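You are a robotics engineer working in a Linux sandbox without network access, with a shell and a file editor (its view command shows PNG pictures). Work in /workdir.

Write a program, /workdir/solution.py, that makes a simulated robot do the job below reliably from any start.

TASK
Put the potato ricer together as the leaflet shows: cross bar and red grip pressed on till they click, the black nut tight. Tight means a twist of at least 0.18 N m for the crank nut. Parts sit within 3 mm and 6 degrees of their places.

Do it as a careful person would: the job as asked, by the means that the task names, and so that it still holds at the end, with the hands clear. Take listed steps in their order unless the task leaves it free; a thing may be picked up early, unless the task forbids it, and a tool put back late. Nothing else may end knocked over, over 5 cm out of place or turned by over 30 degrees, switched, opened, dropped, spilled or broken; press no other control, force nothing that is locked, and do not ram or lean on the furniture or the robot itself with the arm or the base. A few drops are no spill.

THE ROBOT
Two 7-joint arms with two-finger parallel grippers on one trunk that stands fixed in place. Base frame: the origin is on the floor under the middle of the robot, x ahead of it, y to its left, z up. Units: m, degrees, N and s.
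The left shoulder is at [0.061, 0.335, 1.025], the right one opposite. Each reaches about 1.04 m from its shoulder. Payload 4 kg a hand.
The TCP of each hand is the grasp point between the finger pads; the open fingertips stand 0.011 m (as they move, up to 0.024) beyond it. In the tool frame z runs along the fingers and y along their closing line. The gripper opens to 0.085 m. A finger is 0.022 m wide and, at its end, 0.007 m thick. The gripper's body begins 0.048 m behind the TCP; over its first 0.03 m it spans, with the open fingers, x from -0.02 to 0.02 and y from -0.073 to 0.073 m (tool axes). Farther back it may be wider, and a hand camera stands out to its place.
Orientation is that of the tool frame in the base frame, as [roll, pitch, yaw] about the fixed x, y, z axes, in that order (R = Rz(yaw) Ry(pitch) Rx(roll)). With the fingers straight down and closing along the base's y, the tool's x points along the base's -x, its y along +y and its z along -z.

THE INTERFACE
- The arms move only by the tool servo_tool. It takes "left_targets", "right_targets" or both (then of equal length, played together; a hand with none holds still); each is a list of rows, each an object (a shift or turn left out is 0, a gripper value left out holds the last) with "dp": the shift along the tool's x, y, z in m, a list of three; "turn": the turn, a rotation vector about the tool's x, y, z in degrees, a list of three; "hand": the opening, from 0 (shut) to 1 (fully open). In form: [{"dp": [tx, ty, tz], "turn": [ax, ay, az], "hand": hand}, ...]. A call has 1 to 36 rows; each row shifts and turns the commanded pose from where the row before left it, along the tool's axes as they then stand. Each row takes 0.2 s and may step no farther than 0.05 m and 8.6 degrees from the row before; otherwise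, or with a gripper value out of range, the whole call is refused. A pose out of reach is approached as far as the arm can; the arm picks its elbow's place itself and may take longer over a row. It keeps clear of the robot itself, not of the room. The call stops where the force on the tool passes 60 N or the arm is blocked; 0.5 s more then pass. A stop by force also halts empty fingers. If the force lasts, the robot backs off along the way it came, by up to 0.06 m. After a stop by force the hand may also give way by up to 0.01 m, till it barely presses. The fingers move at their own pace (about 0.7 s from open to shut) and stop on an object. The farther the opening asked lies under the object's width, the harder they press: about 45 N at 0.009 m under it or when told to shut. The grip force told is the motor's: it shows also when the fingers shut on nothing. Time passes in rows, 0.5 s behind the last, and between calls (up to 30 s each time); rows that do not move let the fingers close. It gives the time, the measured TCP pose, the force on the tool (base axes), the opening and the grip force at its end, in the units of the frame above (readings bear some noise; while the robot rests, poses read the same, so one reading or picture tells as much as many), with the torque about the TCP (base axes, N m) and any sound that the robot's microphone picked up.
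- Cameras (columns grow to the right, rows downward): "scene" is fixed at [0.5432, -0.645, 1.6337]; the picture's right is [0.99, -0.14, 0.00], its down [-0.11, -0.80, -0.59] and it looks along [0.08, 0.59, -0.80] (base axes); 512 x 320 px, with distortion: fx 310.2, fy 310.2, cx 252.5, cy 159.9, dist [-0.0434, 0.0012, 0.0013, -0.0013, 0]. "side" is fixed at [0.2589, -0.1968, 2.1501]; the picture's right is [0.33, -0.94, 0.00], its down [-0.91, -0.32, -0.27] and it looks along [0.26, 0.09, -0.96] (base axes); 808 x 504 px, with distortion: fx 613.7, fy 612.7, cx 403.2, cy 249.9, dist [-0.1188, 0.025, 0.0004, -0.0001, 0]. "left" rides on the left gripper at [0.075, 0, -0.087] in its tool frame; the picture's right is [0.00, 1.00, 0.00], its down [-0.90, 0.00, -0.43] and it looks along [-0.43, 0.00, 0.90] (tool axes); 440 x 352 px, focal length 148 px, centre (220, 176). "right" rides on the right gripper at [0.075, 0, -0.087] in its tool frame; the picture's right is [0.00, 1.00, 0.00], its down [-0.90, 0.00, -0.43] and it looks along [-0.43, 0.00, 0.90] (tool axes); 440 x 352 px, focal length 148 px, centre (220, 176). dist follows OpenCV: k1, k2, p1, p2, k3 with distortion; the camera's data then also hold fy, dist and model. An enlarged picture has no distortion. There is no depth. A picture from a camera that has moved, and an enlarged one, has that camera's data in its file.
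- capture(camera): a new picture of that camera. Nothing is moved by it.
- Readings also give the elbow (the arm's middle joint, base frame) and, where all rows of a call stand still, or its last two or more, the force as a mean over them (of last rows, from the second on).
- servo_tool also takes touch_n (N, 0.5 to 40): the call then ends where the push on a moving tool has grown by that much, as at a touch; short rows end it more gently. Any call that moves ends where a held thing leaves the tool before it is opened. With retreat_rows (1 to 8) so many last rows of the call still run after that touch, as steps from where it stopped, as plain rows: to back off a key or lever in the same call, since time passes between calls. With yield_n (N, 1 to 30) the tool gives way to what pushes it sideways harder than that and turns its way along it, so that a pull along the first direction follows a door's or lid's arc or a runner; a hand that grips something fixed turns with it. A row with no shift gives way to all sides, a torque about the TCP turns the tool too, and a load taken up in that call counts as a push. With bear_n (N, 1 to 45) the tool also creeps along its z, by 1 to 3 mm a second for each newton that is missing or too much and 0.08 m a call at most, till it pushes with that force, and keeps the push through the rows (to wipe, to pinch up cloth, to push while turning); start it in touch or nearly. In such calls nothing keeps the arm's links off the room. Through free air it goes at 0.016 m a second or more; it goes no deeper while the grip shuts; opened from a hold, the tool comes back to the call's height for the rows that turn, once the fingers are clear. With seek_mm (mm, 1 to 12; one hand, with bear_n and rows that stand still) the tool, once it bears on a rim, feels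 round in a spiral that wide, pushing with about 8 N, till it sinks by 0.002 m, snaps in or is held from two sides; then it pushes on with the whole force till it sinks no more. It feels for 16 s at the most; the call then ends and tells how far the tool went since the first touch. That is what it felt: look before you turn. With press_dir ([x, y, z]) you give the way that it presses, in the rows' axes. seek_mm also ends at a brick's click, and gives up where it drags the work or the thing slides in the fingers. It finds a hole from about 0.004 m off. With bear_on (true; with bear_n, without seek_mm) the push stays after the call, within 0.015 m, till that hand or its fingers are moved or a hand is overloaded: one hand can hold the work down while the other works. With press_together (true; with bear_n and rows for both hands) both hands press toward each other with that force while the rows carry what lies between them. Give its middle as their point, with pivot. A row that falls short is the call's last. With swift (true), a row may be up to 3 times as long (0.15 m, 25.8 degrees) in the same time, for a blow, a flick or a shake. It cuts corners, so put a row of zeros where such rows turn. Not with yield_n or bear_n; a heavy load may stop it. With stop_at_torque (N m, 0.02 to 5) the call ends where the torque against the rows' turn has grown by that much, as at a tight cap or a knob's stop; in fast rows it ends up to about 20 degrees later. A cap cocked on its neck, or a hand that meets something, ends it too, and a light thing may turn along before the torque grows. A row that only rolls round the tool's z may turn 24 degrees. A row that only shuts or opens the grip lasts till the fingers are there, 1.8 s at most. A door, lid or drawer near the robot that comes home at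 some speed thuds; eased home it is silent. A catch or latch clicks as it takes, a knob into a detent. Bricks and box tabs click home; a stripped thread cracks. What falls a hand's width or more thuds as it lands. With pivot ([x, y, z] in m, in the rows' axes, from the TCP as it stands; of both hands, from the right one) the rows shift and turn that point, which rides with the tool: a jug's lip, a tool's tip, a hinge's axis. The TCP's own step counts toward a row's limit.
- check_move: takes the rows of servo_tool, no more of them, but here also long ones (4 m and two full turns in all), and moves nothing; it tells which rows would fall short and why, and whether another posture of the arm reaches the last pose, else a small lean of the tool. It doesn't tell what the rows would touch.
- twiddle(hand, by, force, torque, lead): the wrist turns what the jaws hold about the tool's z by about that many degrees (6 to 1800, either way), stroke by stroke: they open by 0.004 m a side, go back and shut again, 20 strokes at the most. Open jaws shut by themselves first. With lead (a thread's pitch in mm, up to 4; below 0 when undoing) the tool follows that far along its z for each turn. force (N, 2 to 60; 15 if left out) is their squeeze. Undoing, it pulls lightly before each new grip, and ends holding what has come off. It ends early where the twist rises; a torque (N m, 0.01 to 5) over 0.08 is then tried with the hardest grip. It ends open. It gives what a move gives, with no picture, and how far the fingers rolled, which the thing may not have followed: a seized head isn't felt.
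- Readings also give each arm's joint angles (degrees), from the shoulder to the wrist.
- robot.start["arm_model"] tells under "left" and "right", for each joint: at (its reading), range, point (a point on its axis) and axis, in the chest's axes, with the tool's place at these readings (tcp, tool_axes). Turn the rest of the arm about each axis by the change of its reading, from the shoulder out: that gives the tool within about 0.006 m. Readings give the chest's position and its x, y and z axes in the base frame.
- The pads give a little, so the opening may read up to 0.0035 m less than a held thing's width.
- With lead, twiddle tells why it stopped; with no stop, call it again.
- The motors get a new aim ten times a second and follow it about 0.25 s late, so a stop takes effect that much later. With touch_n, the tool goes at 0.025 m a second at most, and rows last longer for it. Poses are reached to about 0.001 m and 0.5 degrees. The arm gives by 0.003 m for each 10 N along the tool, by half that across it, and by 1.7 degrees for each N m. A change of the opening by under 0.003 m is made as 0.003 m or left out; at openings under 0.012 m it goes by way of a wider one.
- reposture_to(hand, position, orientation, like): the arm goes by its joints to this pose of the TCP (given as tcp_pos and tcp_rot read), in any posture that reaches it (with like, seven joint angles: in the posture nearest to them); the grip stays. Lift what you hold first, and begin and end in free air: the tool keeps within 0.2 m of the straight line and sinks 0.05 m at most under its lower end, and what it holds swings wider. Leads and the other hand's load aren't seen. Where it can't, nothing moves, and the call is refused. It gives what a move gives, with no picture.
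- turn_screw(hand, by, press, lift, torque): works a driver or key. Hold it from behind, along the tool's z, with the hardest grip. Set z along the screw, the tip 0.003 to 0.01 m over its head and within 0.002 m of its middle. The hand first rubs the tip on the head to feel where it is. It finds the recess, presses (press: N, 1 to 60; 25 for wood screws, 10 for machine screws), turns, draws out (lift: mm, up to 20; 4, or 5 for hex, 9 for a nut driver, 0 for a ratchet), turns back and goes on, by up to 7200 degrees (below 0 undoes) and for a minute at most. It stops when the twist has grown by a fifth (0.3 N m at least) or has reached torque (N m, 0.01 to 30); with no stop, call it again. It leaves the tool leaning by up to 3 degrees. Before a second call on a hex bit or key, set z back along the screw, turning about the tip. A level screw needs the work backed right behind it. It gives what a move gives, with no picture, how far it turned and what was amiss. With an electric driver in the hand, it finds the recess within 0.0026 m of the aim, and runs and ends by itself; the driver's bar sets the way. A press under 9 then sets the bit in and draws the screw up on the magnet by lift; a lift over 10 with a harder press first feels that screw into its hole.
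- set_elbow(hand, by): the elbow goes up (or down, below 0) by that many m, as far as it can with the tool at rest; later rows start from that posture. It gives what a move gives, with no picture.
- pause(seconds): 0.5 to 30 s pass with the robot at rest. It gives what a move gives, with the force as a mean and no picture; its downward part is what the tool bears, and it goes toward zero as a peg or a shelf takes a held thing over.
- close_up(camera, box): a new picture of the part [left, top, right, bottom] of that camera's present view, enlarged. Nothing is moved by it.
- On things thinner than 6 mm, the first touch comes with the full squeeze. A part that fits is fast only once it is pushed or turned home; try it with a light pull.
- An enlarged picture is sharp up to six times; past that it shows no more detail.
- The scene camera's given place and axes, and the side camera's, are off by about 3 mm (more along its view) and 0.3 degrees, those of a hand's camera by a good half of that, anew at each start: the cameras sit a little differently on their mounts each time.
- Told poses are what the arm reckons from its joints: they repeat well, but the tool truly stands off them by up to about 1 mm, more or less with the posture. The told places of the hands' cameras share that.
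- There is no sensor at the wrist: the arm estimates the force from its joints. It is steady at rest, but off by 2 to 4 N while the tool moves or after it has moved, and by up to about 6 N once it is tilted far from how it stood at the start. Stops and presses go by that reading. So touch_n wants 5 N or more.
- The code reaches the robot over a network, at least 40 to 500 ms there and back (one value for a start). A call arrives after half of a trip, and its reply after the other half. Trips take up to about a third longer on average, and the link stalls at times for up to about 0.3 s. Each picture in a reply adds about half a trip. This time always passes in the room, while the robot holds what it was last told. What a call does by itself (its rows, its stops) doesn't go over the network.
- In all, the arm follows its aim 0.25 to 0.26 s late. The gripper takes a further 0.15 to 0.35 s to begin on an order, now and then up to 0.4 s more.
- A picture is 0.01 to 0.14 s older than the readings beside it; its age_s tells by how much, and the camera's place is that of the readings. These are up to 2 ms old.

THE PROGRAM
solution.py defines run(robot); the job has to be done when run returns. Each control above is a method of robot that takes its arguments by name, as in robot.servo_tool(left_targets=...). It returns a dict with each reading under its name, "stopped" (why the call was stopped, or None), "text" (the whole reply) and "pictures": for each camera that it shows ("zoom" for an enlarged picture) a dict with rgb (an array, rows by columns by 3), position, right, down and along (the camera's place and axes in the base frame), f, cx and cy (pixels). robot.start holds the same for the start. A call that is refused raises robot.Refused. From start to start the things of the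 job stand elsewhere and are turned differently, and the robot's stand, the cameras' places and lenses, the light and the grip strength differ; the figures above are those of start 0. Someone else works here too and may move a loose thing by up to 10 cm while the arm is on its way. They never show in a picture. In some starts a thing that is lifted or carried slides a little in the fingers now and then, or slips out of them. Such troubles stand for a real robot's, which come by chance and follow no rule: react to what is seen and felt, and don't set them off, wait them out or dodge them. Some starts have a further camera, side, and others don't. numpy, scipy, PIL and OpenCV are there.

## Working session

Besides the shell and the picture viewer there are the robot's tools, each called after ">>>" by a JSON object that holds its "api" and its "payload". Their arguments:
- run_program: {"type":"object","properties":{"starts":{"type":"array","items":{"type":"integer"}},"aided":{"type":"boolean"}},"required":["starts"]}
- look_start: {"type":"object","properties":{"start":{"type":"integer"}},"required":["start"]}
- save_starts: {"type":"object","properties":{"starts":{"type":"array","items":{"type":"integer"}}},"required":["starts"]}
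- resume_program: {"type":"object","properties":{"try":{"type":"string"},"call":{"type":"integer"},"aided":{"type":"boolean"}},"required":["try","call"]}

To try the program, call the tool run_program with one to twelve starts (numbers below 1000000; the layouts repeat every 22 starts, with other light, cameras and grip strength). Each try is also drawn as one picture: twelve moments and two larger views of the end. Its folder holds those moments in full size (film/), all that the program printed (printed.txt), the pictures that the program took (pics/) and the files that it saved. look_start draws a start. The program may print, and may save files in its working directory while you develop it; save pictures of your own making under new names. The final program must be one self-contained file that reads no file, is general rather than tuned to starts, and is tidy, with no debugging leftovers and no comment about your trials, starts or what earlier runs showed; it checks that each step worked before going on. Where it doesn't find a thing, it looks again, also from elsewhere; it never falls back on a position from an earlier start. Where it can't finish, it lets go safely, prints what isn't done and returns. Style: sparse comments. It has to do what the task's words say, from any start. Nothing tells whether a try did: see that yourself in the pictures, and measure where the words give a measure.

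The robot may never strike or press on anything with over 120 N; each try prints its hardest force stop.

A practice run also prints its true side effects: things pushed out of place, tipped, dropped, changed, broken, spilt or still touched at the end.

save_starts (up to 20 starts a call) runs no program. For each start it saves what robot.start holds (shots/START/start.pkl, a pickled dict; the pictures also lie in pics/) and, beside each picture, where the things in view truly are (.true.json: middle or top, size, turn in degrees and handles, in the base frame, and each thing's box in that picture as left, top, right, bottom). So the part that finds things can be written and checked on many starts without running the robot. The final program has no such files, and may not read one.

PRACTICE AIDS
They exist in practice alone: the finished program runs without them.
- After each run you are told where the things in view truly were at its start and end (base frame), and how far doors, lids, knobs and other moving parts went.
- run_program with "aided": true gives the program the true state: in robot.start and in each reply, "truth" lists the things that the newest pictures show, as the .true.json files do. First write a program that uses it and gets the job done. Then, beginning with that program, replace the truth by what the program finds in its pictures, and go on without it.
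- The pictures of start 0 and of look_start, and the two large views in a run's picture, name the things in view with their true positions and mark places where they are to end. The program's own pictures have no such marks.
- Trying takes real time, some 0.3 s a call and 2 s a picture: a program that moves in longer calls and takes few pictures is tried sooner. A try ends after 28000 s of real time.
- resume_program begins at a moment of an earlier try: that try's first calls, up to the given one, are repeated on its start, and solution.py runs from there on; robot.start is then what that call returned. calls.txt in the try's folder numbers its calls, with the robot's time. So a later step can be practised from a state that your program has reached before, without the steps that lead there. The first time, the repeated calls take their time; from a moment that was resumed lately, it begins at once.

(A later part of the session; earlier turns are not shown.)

```bash
cd /workdir; cat dev/src/40_hand.py dev/debug.py
```

```text
# ---------------------------------------------------------------- the hands

class Trouble(Exception):
    """A step didn't work; it may be tried anew after a fresh look."""


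# The libraries raise the others at a picture that shows too little to work on.
SETBACKS = (Trouble, ValueError, RuntimeError, cv2.error)
REACH = 0.728
WRIST = 0.3095
FULL_GAP = 0.085
POSTURE = [0, 5, 0, 100, 0, 54, 0]


class Hand:
    def __init__(self, rig, name):
        self.rig, self.name, self.side = rig, name, 1 if name == 'left' else -1
        start = rig.robot.start
        self.shoulder = np.array(start['chest position']) + np.array([0.061, 0.335 * self.side, 0]) @ np.array(start['chest axes'])
        self.read(start)
        self.lens = View(start['pictures'][name])
        self.lens_axes = self.lens.axes @ self.tool[:3, :3]
        self.mount = apply(inverse(self.tool), self.lens.eye)
        self.aim = np.r_[self.tool[:3, 3], tool_angles(self.tool[:3, :3], -90 * self.side)]
        self.held = None
        self.home = pose((0.51, 0.35 * self.side, 1.08), tool_axes(0, 22))
        self.aside = pose((0.45, 0.62 * self.side, 1.10), tool_axes(35 * self.side, 22))

    def read(self, reply):
        if self.name + '_tcp_pos' in reply:
            self.tool = pose(reply[self.name + '_tcp_pos'], Rotation.from_euler('xyz', reply[self.name + '_tcp_rot'], degrees=True).as_matrix())
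            self.force = np.array(reply[self.name + '_wrist_force'], float)
            self.gap = reply[self.name + '_finger_gap']
            self.joints = np.array(reply[self.name + '_joint angles'], float)

    def strain(self, poses):
        """A cost for tool poses that grows toward the limits of the arm and is infinite beyond them."""
        arm = poses[..., :3, 3] - WRIST * poses[..., :3, 2] - self.shoulder
        length = norm(arm)
        swing = np.abs(wrap(np.degrees(np.arctan2(poses[..., 1, 0], poses[..., 0, 0]) - np.arctan2(arm[..., 1], arm[..., 0]))))
        across = np.maximum(-self.side * poses[..., 1, 3] - 0.15, 0)
        cost = (np.maximum(length - 0.67, 0) / 0.035) ** 2 + (swing / 130) ** 2 + (across / 0.2) ** 2
        return np.where((length < REACH) & (length > 0.33) & (swing < 150), cost, np.inf)

    def pulled_in(self, T):
        arm = T[:3, 3] - WRIST * T[:3, 2] - self.shoulder
        excess = norm(arm[:2]) - np.sqrt(max((REACH - 0.003) ** 2 - arm[2] ** 2, 0.01))
        return shifted(T, -max(excess, 0) * unit(bearing(arm)))

    def coordinates(self, T):
        return np.r_[T[:3, 3], tool_angles(T[:3, :3], bearing(T[:3, 3] - WRIST * T[:3, 2] - self.shoulder))]

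    def course(self, poses, step=0.04, turn=8.0, count=1):
        """The coordinates along straight legs from the present aim through the poses."""
        points = [self.aim]
        for T in poses:
            a, b = points[-1], self.coordinates(T)
            n = int(np.ceil(max(norm(b[:3] - a[:3]) / step, norm(b[3:] - a[3:]) / turn, count)))
            points += list(np.linspace(a, b, n + 1)[1:])
        return points

    @staticmethod
    def rows(course):
        rows = []
        for a, b in zip(course, course[1:]):
            back = tool_axes(*a[3:]).T
            rows.append({'dp': (back @ (b[:3] - a[:3])).tolist(),
                         'turn': Rotation.from_matrix(back @ tool_axes(*b[3:])).as_rotvec(degrees=True).tolist()})
        return rows

    def can(self, poses):
        rows = self.rows(self.course(poses, 0.3, 45))[:36]
        try:
            return 'fall short' not in self.rig.robot.check_move(**{self.name + '_targets': rows})['text']
        except self.rig.robot.Refused:
            return True

    def sync(self):
        self.aim = self.coordinates(self.tool)

    def flipped(self):
        return self.joints[5] < 0

    def restore_posture(self):
        """At rest, takes the arm to the posture that is farthest from its limits if it has drifted far from that."""
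        drift = np.abs(self.joints - POSTURE)
        if self.joints[1] < 0 or drift.max() > 100 or drift[3:].max() > 40:
            orientation = Rotation.from_matrix(self.home[:3, :3]).as_euler('xyz', degrees=True)
            with contextlib.suppress(self.rig.robot.Refused):
                self.rig.read(self.rig.robot.reposture_to(hand=self.name, position=self.home[:3, 3].tolist(),
                                                          orientation=orientation.tolist(), like=POSTURE))
                self.sync()

    def play(self, rows, **options):
        """Runs rows and tells why they stopped. Only a stop that the options ask for is no trouble."""
        stopped = None
        for k in range(0, len(rows), 36):
            stopped = self.rig.servo({self.name + '_targets': rows[k:k + 36], **options})
            if stopped:
                break
        if stopped or 'bear_n' in options:
            self.sync()
        if stopped and 'left the tool' in stopped:
            next((hand for hand in self.rig.hands if f'({hand.name} hand)' in stopped), self).lose()
        if stopped and not set(options) - {'swift'}:
            raise Trouble(f'the {self.name} hand met something on its way')
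        return stopped

    def lose(self):
        what = 'the ' + NAMES[self.held[0]] if self.held else 'something'
        self.rig.fallen.update(self.held[:1] if self.held else ())
        self.held = None
        for _ in range(3):
            self.rig.servo({self.name + '_targets': [{'hand': 0.6}, {}, {}]})
            if self.gap > 0.045:
                break
        self.sync()
        raise Trouble(f'{what} slipped out of the {self.name} hand')

    def follow(self, poses, gap=None, step=0.04, turn=8.0, rest=0, **options):
        course = self.course(poses, step, turn)
        rows = self.rows(course) + [{} for _ in range(rest)]
        if gap is not None:
            rows[0]['hand'] = float(np.clip(gap / FULL_GAP, 0, 1))
        self.aim = course[-1]
        return self.play(rows, **options)

    def miss(self, T):
        return apart(T, self.tool)

    def move(self, *poses, gap=None, within=0.002):
        """Moves through free air and corrects until the measured pose is the last one."""
        self.follow(poses, gap, step=0.03 if self.held else 0.045)
        for _ in range(3):
            distance, angle = self.miss(poses[-1])
            if distance < within and angle < 0.3 + 200 * within:
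                return
            if distance > 0.03:
                break
            self.sync()
            self.follow(poses[-1:])
        if self.miss(poses[-1])[0] > max(within, 0.004):
            self.sync()
            raise Trouble(f'the {self.name} hand fell short of its pose')

    def aimed(self):
        return pose(self.aim[:3], tool_axes(*self.aim[3:]))

    def feel(self, shift, force=7):
        """Moves on slowly and tells whether it touched something."""
        return bool(self.follow([shifted(self.aimed(), shift)], step=0.004, touch_n=force))

    def giving(self):
        """The way that the arm gives under a push from below. Pressing against that way puts no side load on a thing."""
        return UP + 0.25 * unit(bearing(self.tool[:3, 3] - self.shoulder))

    def bear(self, force, rows=4):
        self.play([{} for _ in range(rows)], bear_n=force, press_dir=(-self.giving() @ self.tool[:3, :3]).tolist())

    def seek(self):
        self.play([{} for _ in range(4)], bear_n=10, seek_mm=3, press_dir=(-self.tool[2, :3]).tolist())

    def ease(self, free):
        """Rises until the push on the tool is back at its reading in free air."""
        for _ in range(3):
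            push = self.force[2] - free[2]
            if push < 5:
                break
            self.follow([shifted(self.aimed(), self.giving() * push * 0.00025)])
        self.sync()

    def jaws(self, gap):
        self.play([{'hand': float(np.clip(gap / FULL_GAP, 0, 1))}])

    def blockers(self, tool):
        held = [(MODELS[self.held[0]], tool @ self.held[1])] if self.held else []
        return [(hand_model(round(self.gap * 1000), 11), tool)] + held

    def hidden(self, tool, points, things):
        """Which points the camera would not see with the tool in a pose."""
        eye = apply(tool, self.mount)
        local = (points - eye) @ (self.lens_axes @ tool[:3, :3].T).T
        hidden = (np.abs(local[:, :2]) > [1.4, 1.1] * local[:, 2:]).any(1)
        for model, T in self.blockers(tool) + things:
            hidden |= model.hides(T, points, eye)
        return hidden

    def picture(self, box):
        reply = self.rig.robot.close_up(camera=self.name, box=[float(v) for v in box])
        self.rig.read(reply)
        return View(reply['pictures']['zoom'], apply(self.tool, self.mount), self.blockers(self.tool))

    def look(self, point, radius):
        """An enlarged picture of the surroundings of a point."""
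        local = self.lens_axes @ (apply(inverse(self.tool), point) - self.mount)
        size, depth = self.lens.size, max(local[2], 0.02)
        half = np.clip(self.lens.f * radius * norm(local) / depth ** 2, size[1] / 12, size[1] / 2) * size / size[1]
        centre = np.clip(self.lens.centre + self.lens.f * local[:2] / depth, half, size - half)
        return self.picture([*(centre - half), *(centre + half)])

    def calibrate(self):
        """Finds where the camera sits from the edges of the open fingers."""
        view = self.look(apply(self.tool, (0, 0, -0.005)), 0.043)
        view.blockers = []
        fit = Fit([view], pad_model(self.gap), self.tool, [(axis, 0.007) for axis in self.tool[:3, :3].T], stiffness=0.005)
        if fit.score > 0.35:
            self.mount = self.mount - apply(inverse(self.tool), fit.T[:3, 3])
        return fit.score > 0.35


class Rig:
    def __init__(self, robot):
        self.robot, self.clicks, self.fallen = robot, 0, set()
        self.hands = [Hand(self, 'left'), Hand(self, 'right')]

    def other(self, hand):
        return self.hands[hand is self.hands[0]]

    def read(self, reply):
        for hand in self.hands:
            hand.read(reply)
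        heard = ' '.join(line for line in reply['text'].splitlines() if line.startswith('heard'))
        self.clicks += 'snap' in heard or 'click' in heard

    def servo(self, arguments):
        try:
            reply = self.robot.servo_tool(**arguments)
        except self.robot.Refused as refusal:
            for hand in self.hands:
                hand.sync()
            raise Trouble(f'a move was refused: {refusal}')
        self.read(reply)
        return reply['stopped']

    def move_both(self, poses):
        count = max(len(hand.course([T])) for hand, T in zip(self.hands, poses))
        courses = [hand.course([T], count=count) for hand, T in zip(self.hands, poses)]
        for k in range(0, count, 36):
            stopped = self.servo({hand.name + '_targets': hand.rows(course[k:k + 37]) for hand, course in zip(self.hands, courses)})
            for hand, course in zip(self.hands, courses):
                hand.aim = course[min(k + 36, count)]
                if stopped:
                    hand.sync()
            if stopped:
                raise Trouble('the hands were stopped on their way')



# ======== debug wrapper (not in the final program)
import time as _time, pickle as _pickle, sys as _sys, traceback as _tb
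np.set_printoptions(precision=4, suppress=True, linewidth=200)
_D = dict(t=0, truth={}, n=0, calls=0, fits=[], depth=0)
_LOG = open('log.txt', 'w', buffering=1)
def _log(*a): _LOG.write(' '.join(str(x) for x in (f"[{_D['t']:.0f}|{_D['calls']}]", *a)).replace('np.float64', '') + '\n')
_print = print
def print(*a):
    if 'Trying' in str(a[0]) and not isinstance(_sys._getframe(1).f_locals.get('trouble'), Trouble): _tb.print_exception(_sys._getframe(1).f_locals.get('trouble'), file=_LOG)
    _print(f"[{_D['t']:.0f}]", *a); _log('!!', *a, *[h.joints.round() for h in _D['job'].hands])
def _tp(n):
    t = _D['truth'].get({'crank': 'arm'}.get(n, n))
    if not t: return None
    c = np.array(t['centre']); y = t['yaw']
    if n == 'bowl': c = c + 0.0497 * unit(y) + 0.009 * unit(y + 90)
    return c, y, t['tilt'], t['foot_top_z']
def _err(n, T):
    t = _tp(n)
    if not t: return ''
    m = T[:3, 3] if n == 'bowl' else apply(T, MODELS[n].middle)
    return f"err {((m - t[0]) * 1000).round(1)[:2 if n == 'bowl' else 3]} yaw {wrap(yaw_of(T) - t[1]):.1f} tilt {lean_of(T):.1f}/{t[2]} z {t[3]}"
_read = Rig.read
def _r(self, reply):
    _read(self, reply); _D['t'] = reply.get('time_s', _D['t'])
    for t in reply.get('truth') or []: _D['truth'][t['name'].split()[-1]] = t
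    for h in self.hands:
        if h.name + '_ft_torque' in reply: h.torque = reply[h.name + '_ft_torque']
    extra = [l for l in reply['text'].splitlines() if l.startswith(('heard', 'the left tool went', 'the right tool went'))]
    extra += [l[:150] for l in reply['text'].splitlines() if 'out of reach' in l]
    if reply['stopped'] and 'as much as was asked' not in reply['stopped']: extra.append(reply['stopped'][:110])
    if extra: _log('   *', ' | '.join(extra))
Rig.read = _r
_finit = Fit.__init__
def _f(self, views, model, T, *a, **k):
    _finit(self, views, model, T, *a, **k); _D['fits'].append(self)
Fit.__init__ = _f
def _shot(tag, fit):
    ims = []
    for v in fit.views:
        im = np.ascontiguousarray(v.rgb[..., ::-1]).copy()
        P = apply(fit.T, fit.model.outline(fit.T, v.eye, 5 / v.f)[0]); P = P[v.shows(P, fit.others)]
        for u in v.project(P): cv2.circle(im, (int(round(u[0])), int(round(u[1]))), 0, (0, 255, 0), -1)
        cv2.putText(im, f"{_D['t']:.0f} {tag} {fit.score:.2f}", (3, 340), 0, 0.5, (0, 0, 255), 1); ims.append(im)
    _D['n'] += 1
    cv2.imwrite(f"dbg_{_D['n']:03d}_{tag}.jpg", np.hstack(ims[:2]))
    _pickle.dump(dict(views=[dict(rgb=v.rgb, position=v.eye, right=v.axes[0], down=v.axes[1], along=v.axes[2], f=v.f, cx=v.centre[0] + .5, cy=v.centre[1] + .5) for v in fit.views[:2]],
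                      T=fit.T, start=fit.start, score=fit.score, truth=dict(_D['truth']), hands=[(h.tool, h.gap, h.held) for h in _D['job'].hands], places=dict(_D['job'].places), fitted=list(_D['job'].fitted)), open(f"dbg_{_D['n']:03d}_{tag}.pkl", 'wb'))
def _wrap(cls, name, after=None, before=None):
    if not hasattr(cls, name): return
    f = getattr(cls, name)
    def g(self, *a, **k):
        n0 = len(_D['fits']); _D['depth'] += 1
        if before: before(self, *a, **k)
        try:
            r = f(self, *a, **k)
            if after: after(self, r, _D['fits'][n0:], *a, **k)
            return r
        except Trouble:
            if len(_D['fits']) > n0 and name in ('inspect', 'sight', 'over_nut', 'track_bowl', 'verify'): _shot('FAIL' + name, _D['fits'][-1]); _log('fail', name, [round(x.score, 2) for x in _D['fits'][n0:]][-6:])
            raise
        finally:
            _D['depth'] -= 1
            if not _D['depth']: _D['fits'].clear()
    setattr(cls, name, g)
def _ang(T): return tool_angles(T[:3, :3], 0).round()
def _a_insp(s, r, F, hand, name, *a):
    f = F[-1]; _shot('insp_' + name, f); _log('  inspect', name, round(f.score, 2), f'seen {f.seen:.2f}', _err(name, r))
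def _a_bowl(s, r, F, hand):
    _log(f'  bowl moved {r[0] * 1000:.1f} score {F[0].score:.2f}', _err('bowl', s.places['bowl']))
    if F[0].score < .35: _shot('bowl', F[0])
def _a_sight(s, r, F, hand, name, *a):
    u = s.target(name)[1]; _shot('sight_' + name, F[-1]); _log('  sight', u, f'{F[-1].score:.2f} seen {F[-1].seen:.2f} d', ((F[-1].T - F[-1].start)[:2, 3] * 1000).round(1), _err(u, s.places[u]))
def _a_held(s, r, F, hand, G):
    n = hand.held[0]; _shot('held_' + n, F[-1]); D = r[0] @ inverse(hand.held[1]); m = apply(hand.held[1], MODELS[n].middle)
    _log('  held', n, f'{F[-1].score:.2f} gain {r[1]:.2f} gap {hand.gap} d', ((apply(D, m) - m) * 1000).round(1), f'rot {np.degrees(np.arcsin(D[0, 2])):.1f} | nominal', _err(n, hand.tool @ hand.held[1]))
def _a_plan(s, r, F, T, *a):
    m = r[0]; _log('plan', s.name, m.hand.name, f'cost {m.cost:.1f}', 'FINAL' if r[1] else 'stage', m.grasp.tool[:3, 3].round(3), _ang(m.grasp.tool), '->', m.goal[:3, 3].round(3), _ang(m.goal @ inverse(T) @ m.grasp.tool), 'slide', m.slide[:2].round(2))
def _a_feel(s, r, F, shift, force=7):
    if s.held or r: _log(f'   feel {r} f', s.force.round(1), f'h {((s.tool @ s.held[1])[2, 3] - PARTS[s.held[0]].seat) * 1000:.1f}' if s.held else s.tool[:3, 3])
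def _a_bear(s, r, F, force, *a, **k):
    _log(f'   bear {force} {k} f', s.force.round(1), f'h {((s.tool @ s.held[1])[2, 3] - PARTS[s.held[0]].seat) * 1000:.1f}' if s.held else s.tool[:3, 3])
def _a_move(s, r, F, *poses, gap=None, within=0.002):
    if within < 0.0008: _log('   aligned', ((s.tool - poses[-1])[:3, 3] * 1000).round(2), f'{s.miss(poses[-1])[1]:.2f}deg')
def _a_interp(s, r, F, views):
    if _D['t'] > 20: _log('truth', {n: (t['centre'], t['yaw'], t['tilt']) for n, t in _D['truth'].items() if n not in s.fitted and n not in ('leaflet', 'bowl')})
    _log('survey', len(views), {n: (s.places[n][:2, 3].round(3).tolist(), round(yaw_of(s.places[n])), round(lean_of(s.places[n]))) for n in r if n not in s.fitted})
def _rel():
    n, c = _tp('nut'), _tp('crank')
    return f"nut-crank {wrap(n[1] - c[1]):.0f} crank {c[1]:.0f} nz {n[3][0]}" if n and c else ''
def _b_grasp(s, hand): _D['free'] = s.rig.other(hand).force
def _a_swing(s, r, F, hand, heading, tilt, pace=8.0, press=0):
    if press: _D["pf"] = hand.force
    if hand.gap < .033 and 'free' in _D and s.wound >= RUN_DOWN and 'grip' not in s.fitted:
        o = s.rig.other(hand); d = o.force - _D['free']; tw = d @ unit(bearing(o.tool[:3, 3] - s.places['nut'][:3, 3]) - 80) * .072
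        _log(f'   swing w{s.wound:.0f} {hand.aim[3]:.0f} t{tilt} twist {tw:.2f}', d.round(1), 'tq', round(hand.torque[2], 2), 'f', hand.force.round(1), _yaws())
def _a_stroke(s, r, F, hand, stop, *a): _D['twist'] = r[-1]; _log(f'  stroke wound {s.wound:.0f}', np.round(r, 2), 'post after', (stop.force - _D['free']).round(1), _D.pop('pf', ''), _yaws())
_wrap(Job, 'grasp_nut', None, _b_grasp); _wrap(Job, 'stroke', _a_stroke)
def _a_crank(s, r, F, view):
    r = r[0]; k = next(i for i, f in enumerate(F) if f.T is r); _shot('crank', F[k - 1]); _log('  crank', f'{F[k - 1].score:.2f} {F[k].score:.2f} ends', sorted([round(f.score, 2) for f in F[::2]])[::-1][:4], _err('crank', r))
_wrap(Job, 'crank_from', _a_crank)
def _a_nut(s, r, F, hand):
    F = [f for f in F if f.model is MODELS['nut']]
    _shot('nut', F[-1]); _log('  nut', hand.name, f'{F[-1].score:.2f}', _err('nut', s.places['nut']), 'crank', round(yaw_of(s.places['crank']), 1), _err('crank', s.places['crank']))
def _a_ident(s, r, F, hand, name):
    F = [f for f in F if len(f.others)]
    _log('  ident', hand.name, name, sorted([round(f.score, 2) for f in F])[::-1][:4], (f'{r.score:.2f} seen {r.seen:.2f} ' + _err(name, r.T)) if r else 'NO')
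    if not r or r.views[0].eye[2] > 1.1: _shot(('ident_' if r else 'NOident_') + name, r or F[0])
_wrap(Job, 'identify', _a_ident)
_wrap(Job, 'inspect', _a_insp); _wrap(Job, 'track_bowl', _a_bowl); _wrap(Job, 'sight', _a_sight); _wrap(Job, 'held_pose', _a_held)
_wrap(Planner, 'plan', _a_plan); _wrap(Hand, 'feel', _a_feel); _wrap(Hand, 'bear', _a_bear); _wrap(Hand, 'seek', lambda s, r, F: _a_bear(s, r, F, 'seek')); _wrap(Hand, 'move', _a_move)
_wrap(Job, 'interpret', _a_interp); _wrap(Job, 'swing', _a_swing); _wrap(Job, 'over_nut', _a_nut)
_wrap(Job, 'turning_pair', lambda s, r, F, *a: _log('pair', r[0].name, round(r[1])))
_wrap(Hand, 'restore_posture', lambda s, r, F: np.abs(_D['j'] - s.joints).max() > 1 and _log('  * repostured', s.name, _D['j'].round(), s.joints.round(), s.miss(s.home)), lambda s: _D.update(j=s.joints))
_wrap(Hand, 'calibrate', lambda s, r, F: _log('calib', s.name, round(F[0].score, 2), (s.mount * 1000).round(1)))
_wrap(Hand, 'can', lambda s, r, F, *a: r or _log('   cannot', s.name, a[0][-1][:3, 3], _ang(a[0][-1])))
class _Proxy:
    def __init__(s, robot, start): s.r, s.start, s.Refused = robot, start, robot.Refused
    def __getattr__(s, n):
        def call(**k):
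            _D['calls'] += 1; return getattr(s.r, n)(**k)
        return call
def _snap(job, name, action):
    _D['step'] = _D.get('step', -1) + 1
    keep = ('mount', 'lens_axes', 'aim', 'shoulder', 'tool', 'gap', 'joints', 'force')
    st = dict(merged=True, step=_D['step'], calls=_D['calls'], start=job.rig.robot.start, clicks=job.rig.clicks, hands=[{k: getattr(h, k) for k in keep} for h in job.hands],
              job={k: v for k, v in vars(job).items() if k in ('places', 'fitted', 'wound', 'clicks_before', 'doubted')},
              leaflet=job.leaflet and (job.leaflet[0].corners, job.leaflet[1]), table=job.table_room and job.table_room.__self__.table)
    _pickle.dump(st, open(f"state_{_D['step']}_{_D['calls']}.pkl", 'wb')); _log('STEP', _D['step'], name)
_wrap(Job, 'attempt', None, _snap)
def _yaws():
    p, c, n, b = (_tp(k) for k in ('paddle', 'crank', 'nut', 'bowl'))
    return f"c-p {wrap(c[1] - p[1], 180):.0f} n-p {wrap(n[1] - p[1]):.0f} c-b {wrap(c[1] - b[1]):.0f} n {n[0][:2]} {n[3][0]} tilt {c[2]}" if p and c and n else ''
def run(robot):
    st = RESUME and _pickle.load(open(RESUME, 'rb'))
    fresh = st and 'step' not in st
    if st and not fresh and 'merged' not in st: st['step'] -= (st['step'] >= 4) + (st['step'] >= 10)
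    job = _D['job'] = Job(_Proxy(robot, st if fresh else st['start'] if st else robot.start))
    if fresh:
        st = None; job.rig.read(robot.pause(seconds=0.5))
        for h in job.hands: h.sync()
    if st:
        for h, v in zip(job.hands, st['hands']): vars(h).update(v)
        vars(job).update(st['job']); job.rig.clicks = st['clicks']; _D.update(calls=st['calls'], step=st['step'] - 1)
        job.leaflet = st['leaflet'] and (Model(plain=[st['leaflet'][0] * 1000]), st['leaflet'][1])
        sv = Survey.__new__(Survey); sv.table = st['table']; job.table_room = sv.inside
        job.begin = lambda: None
    job.steps = lambda f=job.steps: f()[st['step'] if st else 0:STOP_AFTER or None]
    if 'experiment' in globals(): experiment(job)
    try: job.run()
    except Exception: _tb.print_exc(file=_sys.stdout); _tb.print_exc(file=_LOG)
    print(_yaws(), 'clicks', job.rig.clicks, 'twist', round(_D.get('twist', 0), 2), 'cpu', round(_time.process_time()))
```

```bash
cd /workdir; cat dev/src/35_survey.py; cat dev/src/50_plan.py
```

```text
# ---------------------------------------------------------------- finding things on the table

def silhouette(view, model, T, grow=0):
    mask = np.zeros(view.size[::-1], np.uint8)
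    for solid in model.solids:
        corners = apply(T, solid.corners)
        if ((corners - view.eye) @ view.axes[2]).max() > 0:
            pixels = np.clip(view.project(corners), -4000, 4000).astype(np.float32)
            cv2.fillConvexPoly(mask, np.round(cv2.convexHull(pixels) * 16).astype(np.int32), 1, shift=4)
    return cv2.dilate(mask, np.ones((2 * grow + 1,) * 2)) if grow else mask


def colour_maps(view):
    """Soft masks of what differs in colour from the table top, and a mask of the top itself."""
    r, g, b = cv2.split(np.log(cv2.GaussianBlur(view.rgb.astype(np.float32), (0, 0), 0.6) + 8))
    yellow, redness = (r + g) / 2 - b, r - g
    likely = (yellow > 0.3) & (redness < 0.4 * yellow)
    if likely.mean() < 0.02:
        likely[:] = True
    yellow, redness, light = yellow / np.median(yellow[likely]), redness - np.median(redness[likely]), g - np.median(g[likely])
    red = np.clip((redness - 0.35) / 0.2, 0, 1)
    grey = np.clip((0.8 - yellow) / 0.25, 0, 1) * (1 - red)
    dark = np.clip((-0.55 - light) / 0.25, 0, 1)
    return {'red': red, 'black': np.clip((0.95 - yellow) / 0.25, 0, 1) * (1 - red) * np.clip((-0.15 - light) / 0.35, 0, 1),
            'metal': grey * (1 - 0.6 * dark), 'any': np.maximum(red, grey), 'top': (yellow > 0.8) & (np.abs(redness) < 0.12)}


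def shows_hole(view, T):
    """Whether the underside of a nut in the pose T would have its dark hole where the view does."""
    pixels = [np.clip(view.project(apply(T, ring(radius, 0) / 1000)), 0, view.size - 1).round().astype(int) for radius in (1.5, 5.5)]
    hole, face = (np.median(view.rgb[p[:, 1], p[:, 0]]) for p in pixels)
    return hole < 0.7 * face


class Survey:
    """What a set of wide views shows. Each thing found is struck out of the views."""

    def __init__(self, views):
        self.views, self.maps, self.open, self.spots = views, [colour_maps(v) for v in views], [], []
        top = []
        for view, maps in zip(views, self.maps):
            v, u = np.mgrid[:view.size[1], :view.size[0]]
            self.spots.append(view.on_plane(np.dstack([u, v]), TABLE)[..., :2])
            count, labels, stats, _ = cv2.connectedComponentsWithStats(cv2.erode(maps['top'].astype(np.uint8), np.ones((3, 3))))
            if count > 1:
                top.append(self.spots[-1][labels == 1 + stats[1:, cv2.CC_STAT_AREA].argmax()][::3])
        corners = cv2.convexHull(np.vstack(top).astype(np.float32))
        self.table = ConvexHull(cv2.approxPolyDP(corners, 0.003, True)[:, 0]).equations
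        for view, spots in zip(views, self.spots):
            free = self.inside(spots) > 0.001
            for model, T in view.blockers:
                free &= silhouette(view, model, T, 2) == 0
            self.open.append(free.astype(np.float32))

    def inside(self, points):
        """How far points lie within the outline of the table."""
        return -(points[..., :2] @ self.table[:, :2].T + self.table[:, 2]).max(-1)

    def strike(self, model, T, grow=3):
        for view, free in zip(self.views, self.open):
            free[silhouette(view, model, T, grow) > 0] = 0

    def bowl(self):
        circle = np.vstack([ring(r, 104, count=24) for r in (88, 92.3)]) / 1000
        tangents = np.cross(UP, circle) / 0.09
        places = np.array([(x, y, TABLE) for x in np.arange(0.45, 1.05, 0.006) for y in np.arange(-0.5, 0.5, 0.006)])
        rates = sum(v.respond(places[:, None] + circle, np.broadcast_to(tangents, (len(places), 48, 3)), 4).mean(1) for v in self.views)
        fits = []
        for _ in range(3):
            place = places[rates.argmax()]
            rates[norm(places - place) < 0.03] = 0
            fits.append(Fit(self.views, RIM_MODEL, pose(place), level(0.01)))
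        best = max(fits, key=lambda f: f.score)
        yaws = np.arange(0, 360, 2.0)
        points = np.array([apply(upright(best.T[:3, 3], yaw), HANDLE_LINE) for yaw in yaws])
        red = sum(cv2.remap(cv2.GaussianBlur(m['red'], (0, 0), 4), *v.project(points).astype(np.float32).transpose(2, 0, 1), cv2.INTER_LINEAR).mean(1)
                  for v, m in zip(self.views, self.maps))
        if best.score < 0.25 or red.max() < 0.3:
            return None
        return Fit(self.views, MODELS['bowl'], upright(best.T[:3, 3], yaws[red.argmax()]), level(0.003), [(UP, 3)], pivot=best.T[:3, 3]).T

    def leaflet(self):
        """The leaning board as a wedge behind the longest straight edge of any large patch, one end of which may be hidden."""
        border = []
        for maps, free, spots in zip(self.maps, self.open, self.spots):
            patch = cv2.morphologyEx(((maps['any'] > 0.5) * free).astype(np.uint8), cv2.MORPH_OPEN, np.ones((5, 5)))
            count, labels, stats, _ = cv2.connectedComponentsWithStats(patch)
            beside = cv2.dilate(maps['top'].astype(np.uint8), np.ones((5, 5))) > 0
            for k in range(1, count):
                blob = spots[labels == k]
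                if cv2.contourArea(cv2.convexHull(blob.astype(np.float32))) > 0.016 and np.ptp(blob, axis=0).max() > 0.16:
                    border.append(spots[(labels == k) & beside & (self.inside(spots) > 0.02)])
        border = np.vstack(border) if border else np.zeros((0, 2))
        if len(border) < 50:
            return None
        best = (0,)
        for yaw in np.arange(-60, 60.0):
            depth = border @ unit(yaw)[:2]
            counts, steps = np.histogram(depth, np.arange(depth.min() - 0.004, depth.max() + 0.008, 0.004))
            counts = counts[1:] + counts[:-1]
            best = max(best, (counts.max(), yaw, steps[counts.argmax() + 1]))
        _, yaw, front = best
        along = border[np.abs(border @ unit(yaw)[:2] - front) < 0.005] @ unit(yaw + 90)[:2]
        ends = np.percentile(along, [0.5, 99.5])
        cut = self.inside(front * unit(yaw) + np.outer(ends, unit(yaw + 90))).argmin()
        ends[cut] += (2 * cut - 1) * max(LEAFLET_WIDTH - np.ptp(ends), 0)
        ends = 1000 * ends + [-5, 5]
        wedge = Model(plain=[[(x, y, z) for x, z in ((-3, 0), (178, 272), (250, 0)) for y in ends]])
        return wedge, upright(at(front * unit(yaw), TABLE), yaw)

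    def match(self, name, T):
        """Share of the part's outline that is filled and free around, and the most that a view shows of it."""
        gain = area = most = 0.0
        for view, maps, free in zip(self.views, self.maps, self.open):
            body = silhouette(view, MODELS[name], T)
            if not body.any():
                continue
            rim = cv2.dilate(body, np.ones((7, 7))) - cv2.dilate(body, np.ones((3, 3)))
            shown = (body * free).sum()
            gain += (body * free * maps[COLOURS.get(name, 'metal')]).sum() - (rim * free * maps['any']).sum()
            area += shown
            most = max(most, shown / body.sum() * view.shows(apply(T, MODELS[name].corners)).mean())
        return gain / max(area, 1), most

    def candidates(self, name, rests):
        """For each way that a part can lie, the poses that match a patch, with their quality."""
        model, rests = MODELS[name], [(resting(name, R), yaws, []) for R, yaws in rests]
        for view, maps, free in zip(self.views, self.maps, self.open):
            own, other = maps[COLOURS.get(name, 'metal')] * free, maps['any'] * free
            count, _, stats, centres = cv2.connectedComponentsWithStats(cv2.dilate((own > 0.5).astype(np.uint8), np.ones((3, 3))))
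            for k, (rest, yaws, found) in itertools.product(range(1, count), rests):
                spot = view.on_plane(centres[k], apply(rest, model.middle)[2])
                poses = [upright(at(spot, 0), yaw) @ rest for yaw in yaws]
                if 0.3 < stats[k, cv2.CC_STAT_AREA] / max(silhouette(view, model, poses[0]).sum(), 1) < 60:
                    found.append(max((self._slide(view, model, T, own, other, free, stats[k]) for T in poses), key=lambda f: f[0]))
        for _, _, found in rests:
            rated = []
            for _, T, view in sorted(found, key=lambda f: -f[0])[:5]:
                for option in (T, Fit([view], model, T, level(0.003), [(UP, 6)]).T):
                    quality, shown = self.match(name, option)
                    rated.append((quality * min(1, shown / 0.5), option))
            yield sorted((r for r in rated if r[0] > 0.3), key=lambda r: -r[0])

    def part(self, name, rests, doubted):
        def trust(T):
            return 0.6 ** sum(norm(apply(T, MODELS[name].middle) - p) < 0.02 for p in doubted)

        rated = [(quality * (0.8 if k else 1) * trust(T), T) for k, found in enumerate(self.candidates(name, rests)) for quality, T in found]
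        return max(rated, key=lambda r: r[0], default=(0, None))[1]

    @staticmethod
    def _slide(view, model, T, own, other, free, box):
        """Slides the outline of a part in the pose T over a patch."""
        middle = apply(T, model.middle)
        half = min(int(np.abs(view.project(apply(T, model.corners)) - view.project(middle)).max()) + 5, 260)
        centre = np.round(view.project(middle))
        body = cv2.getRectSubPix(np.pad(silhouette(view, model, T), 1), (2 * half + 1,) * 2, tuple(centre + 1), patchType=cv2.CV_32F)
        rim = cv2.dilate(body, np.ones((7, 7))) - cv2.dilate(body, np.ones((3, 3)))
        pad = half + half // 2
        window = np.s_[box[1]:box[1] + box[3] + 2 * pad, box[0]:box[0] + box[2] + 2 * pad]
        filled, around = (np.pad(m, pad)[window] for m in (own - 0.35 * free, other))
        gain = cv2.matchTemplate(filled, body, cv2.TM_CCORR) - cv2.matchTemplate(around, rim, cv2.TM_CCORR)
        _, best, _, place = cv2.minMaxLoc(gain)
        pixel = view.project(middle) + np.array(place) + box[:2] - pad + half - centre
        return best / max(body.sum(), 1), shifted(T, view.on_plane(pixel, middle[2]) - middle), view


# ---------------------------------------------------------------- planning

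# width: across the grasp; floor: height of the fingertips on the part; waist: where it is taken if it lies;
# seat: height of its base when on; entry: where that first meets the assembly; slack: if it stops no higher
# than this over its seat, it isn't caught; period: of its yaw, 0 if round; sag: how far a long part
# may slide down without leaving the fingers.
Part = namedtuple('Part', 'width floor waist seat entry slack period sag', defaults=[0.0])
PARTS = {
    'disc': Part(0.014, 0.0050, None, 0.770, 0.780, 0.0028, 0),
    'paddle': Part(0.010, 0.0460, 0.072, 0.773, 0.793, 0.0045, 180, 0.04),
    'spring': Part(0.017, 0.0210, 0.025, 0.801, 0.882, 0.0060, 0),
    'bar': Part(0.022, 0.0040, 0.031, 0.834, 0.871, 0.0050, 180),
    'crank': Part(0.022, 0.0022, 0.026, 0.859, 0.882, 0.0040, 360),
    'nut': Part(0.029, 0.0030, 0.010, 0.877, 0.882, 0.0028, 0),
    'grip': Part(0.028, 0.0160, 0.025, 0.865, 0.887, 0.0060, 0),
}
# The parts that click, with the spacing of the places at which they are tried if they catch.
CLICKING = {'bar': 0.0013, 'grip': 0.0021}
# Where the long parts can be taken by their flat faces while they lie on edge: x, z and thickness.
FLATS = {'bar': [(x, 0.0125, 0.003) for x in (-0.07, -0.03, 0.03, 0.07)], 'crank': [(0, 0.006, 0.012), (0.03, 0.003, 0.006), (0.05, 0.003, 0.006)]}
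TIGHT_NUT = 0.871
CRANK_RADIUS = 0.072
PIN_WIDTH = 0.008
TILTS = (0, 10, 20, 30, 40, -10, -20, -30, -40)
HEADINGS = np.arange(-180, 180, 15)
ROOM = 0.012
SPREAD = 0.016
PASSING = 1.02

Grasp = namedtuple('Grasp', 'tool width exact')
Move = namedtuple('Move', 'cost hand grasp goal approach slide')


def pinch(point, floor, heading, tilt, width, roll=0, corner=0.006):
    """The tool pose whose pads reach down to floor along the plumb line through point."""
    R, tip = tool_axes(heading, tilt, roll), finger_reach(width)
    contact = R @ [-corner * np.clip(tilt / (25 if corner < 0.008 else 5), -1, 1), 0, tip - 0.011 + corner]
    depth = np.abs(R[2]) @ [0.011, (width + SPREAD) / 2 + 0.006, tip]
    return pose(at(point - contact, floor + depth), R)


def holds(name, T, awkward):
    """Where a part can be taken: (point, floor, heading, width, extra cost); None marks a grasp fit for assembly."""
    part, base, yaw = PARTS[name], T[:3, 3], yaw_of(T)
    if upside_down(T) and part.period:
        spots, width = ([(x, 0, 12.5) for x in (-50, 50)], part.width) if name == 'bar' else ([(50, 0, 3)], 0.016)
        return [(p, p[2] - 0.009, yaw + a, width, 0) for p in apply(T, np.array(spots) / 1000) for a in (0, 180)]
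    if upside_down(T):
        return [(base, TABLE + 0.005, heading, part.width, 0) for heading in HEADINGS]
    if lies(T):
        along, corners, found = bearing(T[:3, 2]), apply(T, MODELS[name].corners), []
        offset, width = (CRANK_RADIUS, PIN_WIDTH) if name == 'crank' else (0, part.width)
        for shift, twist in itertools.product(*[(0, -0.006, 0.006), (0, -8, 8)] if awkward else [(0,), (0,)]):
            point = apply(T, (offset, 0, part.waist + shift))
            floor = max(point[2] - (0.005 if name == 'nut' else 0.012), TABLE + 0.002)
            found += [(point, floor, along + twist + a, width, abs(twist) / 8 + abs(shift) * 100) for a in (0, 180)]
        for x, z, width in FLATS.get(name, ()):
            found += [(apply(T, (x, 0, z)), TABLE + 0.002, along + a, width, 3) for a in (90, 270)]
        for a in range(15, 166, 5 if awkward else 15) if name == 'grip' else ():
            across = corners @ unit(along + a + 90)
            point = (corners[across.argmin()] + corners[across.argmax()]) / 2
            found += [(point, TABLE + 0.002, along + a + b, np.ptp(across), 2) for b in (0, 180)]
        return found
    floor, headings = base[2] + part.floor, range(0, 360, 5) if awkward else HEADINGS
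    found = [(base, floor, heading, part.width, None) for heading in ((yaw, yaw + 180) if name in ('bar', 'crank') else headings)]
    if name == 'crank':
        found += [(apply(T, (CRANK_RADIUS, 0, 0)), base[2] + 0.009, heading, PIN_WIDTH, 1.5) for heading in headings]
    if name == 'bar':
        found += [(apply(T, (x, 0, 0)), floor, yaw + a, part.width, abs(x) / 0.04)
                  for x in (-0.075, -0.05, -0.025, 0.025, 0.05, 0.075) for a in (0, 180)]
        found += [(base, base[2] + 0.016, heading, part.width, 1.5) for heading in headings]
    return found


def grasps(name, T, awkward=False):
    """Grasps with a cost for each. The awkward ones lean sideways too; they only serve to fetch a part."""
    tilts = range(-45, 71, 5) if awkward else TILTS + (45, 52, 60) * lies(T)
    rolls = (0, -8, 8, -15, 15) if awkward else (0,)
    return [(Grasp(pinch(point, floor, heading, tilt, width, roll), width, extra is None and not roll),
             (tilt / 30) ** 2 + 0.3 * (tilt < 0) + (extra or 0) + 0.3 * abs(roll))
            for point, floor, heading, width, extra in holds(name, T, awkward) for tilt in tilts for roll in rolls]


def receptions(name, T):
    """The tool poses that take a long part by its hub, from its upper side, while it is held on end."""
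    tools = [T @ pinch((0, 0, 0), PARTS[name].floor + 0.001, heading, tilt, PARTS[name].width) for heading in (0, 180) for tilt in (25, -25)]
    return sorted(tools, key=lambda tool: tool[2, 2])[:2]


def crowding(room):
    return np.inf if room < 0.003 else 4 * (1 - min(room / ROOM, 1)) ** 2


def cheapest(*moves):
    return min(filter(None, moves), key=lambda move: move.cost, default=None)


class Obstacles:
    def __init__(self, things, keep=None):
        self.points = np.vstack([apply(T, model.skin) for model, T in things] + [[(0, 0, 0)]])
        if keep:
            self.points = self.points[keep(self.points)]
        self.known = {}

    def tree(self):
        return cKDTree(self.points)

    def room(self, tool, gap):
        """The least distance between the gripper and anything; the pads may come nearer to the table."""
        key = np.round(np.r_[tool[:3].ravel(), gap] * 1000).astype(int).tobytes()
            boxes = hand_boxes(gap)
            lowest = tool[2, 3] + np.minimum(*(boxes * tool[2, :3]).transpose(1, 0, 2)).sum(1) - TABLE
            local = (self.points - tool[:3, 3]) @ tool[:3, :3]
            local = local[(np.abs(local[:, 0] - 0.022) < 0.105) & (np.abs(local[:, 1]) < 0.1) & (local[:, 2] < 0.05)]
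            outside = np.maximum(np.maximum(boxes[:, None, 0] - local, local - boxes[:, None, 1]), 0)
            self.known[key] = min(np.sqrt((outside ** 2).sum(-1).min(initial=0.025 ** 2)), lowest[:4].min() + 0.010, lowest[4:].min())

    def part_room(self, name, T):
        skin = MODELS[name].skin
        return min(self.tree.query(apply(T, skin[::1 + len(skin) // 700]), distance_upper_bound=0.03)[0].min(), 0.03)

    def room_along(self, tool, gap, shift):
        steps = np.linspace(0, 1, 2 + int(norm(shift) / 0.02))
        return min(self.room(shifted(tool, s * shift), gap) for s in steps)


def way_out(name, T, obstacles):
    """The level shifts after which a part can be lifted straight up, shortest first."""
    def clear_above(shift):
        return all(obstacles.part_room(name, shifted(T, shift + UP * z)) > min(0.008, z / 3) for z in np.arange(0.004, 0.12, 0.008))

    if clear_above(np.zeros(3)):
        return [np.zeros(3)]
    found, now = [], min(obstacles.part_room(name, T) - 0.001, 0.004)
    for angle in yaw_of(T) + np.arange(0, 360, 30):
        for length in np.arange(0.01, 0.22, 0.01):
            if obstacles.part_room(name, shifted(T, length * unit(angle) + 0.002 * UP)) < now:
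                break
            if clear_above((length - 0.01) * unit(angle)):
                found.append(length * unit(angle))
                break
    return sorted(found, key=norm) or [np.zeros(3)]


class Planner:
    """Chooses hand, grasp and goal for one part, with the other things as they stand."""

    def __init__(self, hands, name, things, seats, barred):
        self.hands, self.name, self.seats, self.barred = hands, name, seats, barred
        self.around = Obstacles(things)
        axis = seats[0][0][:2, 3]
        self.at_seat = Obstacles(things, lambda p: norm(p[:, :2] - axis) > 0.0135)

    def taking(self, hand, T, grasp, slides):
        """The cost of getting at a grasp and away with the part, the way in and the way out."""
        tool, gap, best = grasp.tool, grasp.width + SPREAD, (np.inf, None, None)
        if self.around.room(tool, gap) < 0.003:
            return best
        height = apply(T, MODELS[self.name].corners)[:, 2].max() + finger_reach(gap) + 0.02 - tool[2, 3]
        for slide in slides[:4]:
            out = min(self.around.room_along(tool, grasp.width, slide), self.around.room_along(shifted(tool, slide), grasp.width, 0.1 * UP))
            out = crowding(out) + 10 * norm(slide) + hand.strain(shifted(tool, slide + 0.03 * UP))
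            for approach in (UP * height, tool[:3, 2] * height / tool[2, 2]):
                cost = out + crowding(self.around.room_along(tool, gap, approach)) + hand.strain(shifted(tool, approach))
                if cost < best[0] - 0.5:
                    best = (cost, approach, slide)
        return best

    def best(self, T, goals, seating=False, awkward=False, hands=None):
        """The cheapest move of the part from T to one of the goals, which are (pose, cost)."""
        options = [g for g in grasps(self.name, T, awkward) if g[0].exact or not seating]
        if not options or not goals:
            return None
        hands = hands or self.hands
        tools = np.array([g.tool for g, _ in options])
        ends = np.array([G for G, _ in goals])[None] @ (inverse(T) @ tools)[:, None]
        lift = PARTS[self.name].entry + 0.012 - goals[0][0][2, 3] if seating else 0.03
        raised = ends.copy()
        raised[..., 2, 3] += lift
        costs = np.array([c for _, c in options])[:, None] + np.array([c for _, c in goals])
        costs = np.where((ends[..., 2, 2] < (-0.3 if awkward else -0.45)) & (np.abs(ends[..., 2, 1] - tools[:, None, 2, 1]) < 0.1), costs + 3 * (1 + ends[..., 2, 2]) ** 2, np.inf)
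        costs = np.array([costs + 2 * h.strain(tools)[:, None] + (2 if seating else 1) * h.strain(raised) for h in hands])
        there, slides = self.at_seat if seating else self.around, way_out(self.name, T, self.around)
        best = Move(np.inf, *[None] * 5)
        for h, g in zip(*np.unravel_index(np.argsort(costs.min(2), axis=None), costs.shape[:2])):
            hand, grasp = hands[h], options[g][0]
            if not costs[h, g].min() < best.cost:
                break
            if any(hand is other and np.abs(grasp.tool - tool).max() < 0.1 for other, tool in self.barred):
                continue
            extra, approach, slide = self.taking(hand, T, grasp, slides)
            for k in np.argsort(costs[h, g]):
                cost = costs[h, g, k] + max(extra - 2 * hand.strain(grasp.tool), 0)
                if not cost < best.cost:
                    break
                cost += crowding(there.room_along(ends[g, k], grasp.width + 0.012, lift * UP))
                if cost < best.cost:
                    best = Move(cost, hand, grasp, goals[k][0], approach, slide)
        return best if best.hand else None

    def spots(self, table_room, near):
        """A few free places on the table that are handy for either arm or for both."""
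        need = MODELS[self.name].radius + 0.025
        places = np.array([(x, y, TABLE + 0.01) for x in np.arange(0.50, 0.78, 0.02) for y in np.arange(-0.56, 0.57, 0.02)])
        flat = cKDTree(self.around.points[self.around.points[:, 2] < 0.95, :2])
        room = np.minimum(flat.query(places[:, :2])[0], table_room(places) - 0.01) - need
        found = []
        for wish in (near, (0.62, 0.33), (0.62, -0.33), (0.55, 0.1), (0.55, -0.1)):
            costs = norm(places[:, :2] - wish[:2]) + 2 * np.maximum(0.03 - room, 0) + 9 * (room < -0.01)
            if costs.min() < 9 and all(norm(places[costs.argmin()] - p) > 0.05 for p in found):
                found.append(places[costs.argmin()])
        return [at(p, 0) for p in found]

    def offering(self, T, spots):
        """The move that holds a long part on end over a free spot, with its upper side toward the other hand."""
        moves = []
        for awkward, (giver, taker) in itertools.product((False, True), (self.hands, self.hands[::-1])):
            poses = [upright(at(spot, PASSING), 90 * giver.side) @ pose(R=tipped(100) @ spin(UP, a)) for spot in spots for a in (0, 180)]
            goals = [(G, 10 * awkward + taker.strain(np.array(receptions(self.name, G))).max()) for G in poses]
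            moves.append(self.best(T, goals, awkward=awkward, hands=[giver]))
        return cheapest(*moves)

    def staging(self, T, spots):
        """The move to a pose on the table from which the part is nearer to being put on."""
        standing, stages = resting(self.name, STANDING), []
        for spot in spots:
            onward = None
            for yaw in HEADINGS:
                G = upright(spot, yaw) @ standing
                if onward is None or PARTS[self.name].period and yaw % 30 == 0:
                    onward = self.best(G, self.seats, seating=True) or False
                if onward and (yaw % 30 == 0 or not PARTS[self.name].period):
                    stages.append((G, 5 + onward.cost + norm((spot - T[:3, 3])[:2])))
        staged = self.best(T, stages)
        if lies(T) and (staged is None or staged.cost > 14):
            attitudes = [tipped(89) @ spin(UP, a) for a in HEADINGS] if upside_down(T) else [spin(UP, -yaw_of(T)) @ T[:3, :3]]
            lying, turns = [resting(self.name, R) for R in attitudes], []
            for spot, yaw in itertools.product(spots, range(0, 360, 45)):
                onward = self.best(upright(spot, yaw) @ lying[0], stages)
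                if onward:
                    turns += [(upright(spot, yaw) @ L, 5 + onward.cost + norm((spot - T[:3, 3])[:2])) for L in lying]
            staged, stages = cheapest(staged, self.best(T, turns)), turns
        if staged is None or staged.cost > 20:
            staged = cheapest(staged, self.best(T, stages, awkward=True))
        return staged

    def plan(self, T, table_room):
        """The next move: onto the assembly if that is easy, else to a handier pose."""
        direct = None if lies(T) else self.best(T, self.seats, seating=True)
        if direct and direct.cost < 7:
            return direct, True
        spots = self.spots(table_room, T[:3, 3])
        staged = self.offering(T, spots) if upside_down(T) and PARTS[self.name].period else self.staging(T, spots)
        if direct and (staged is None or direct.cost < staged.cost):
            return direct, True
        if staged is None:
            raise Trouble(f'no hand can get at the {NAMES[self.name]}')
        return staged, False
```

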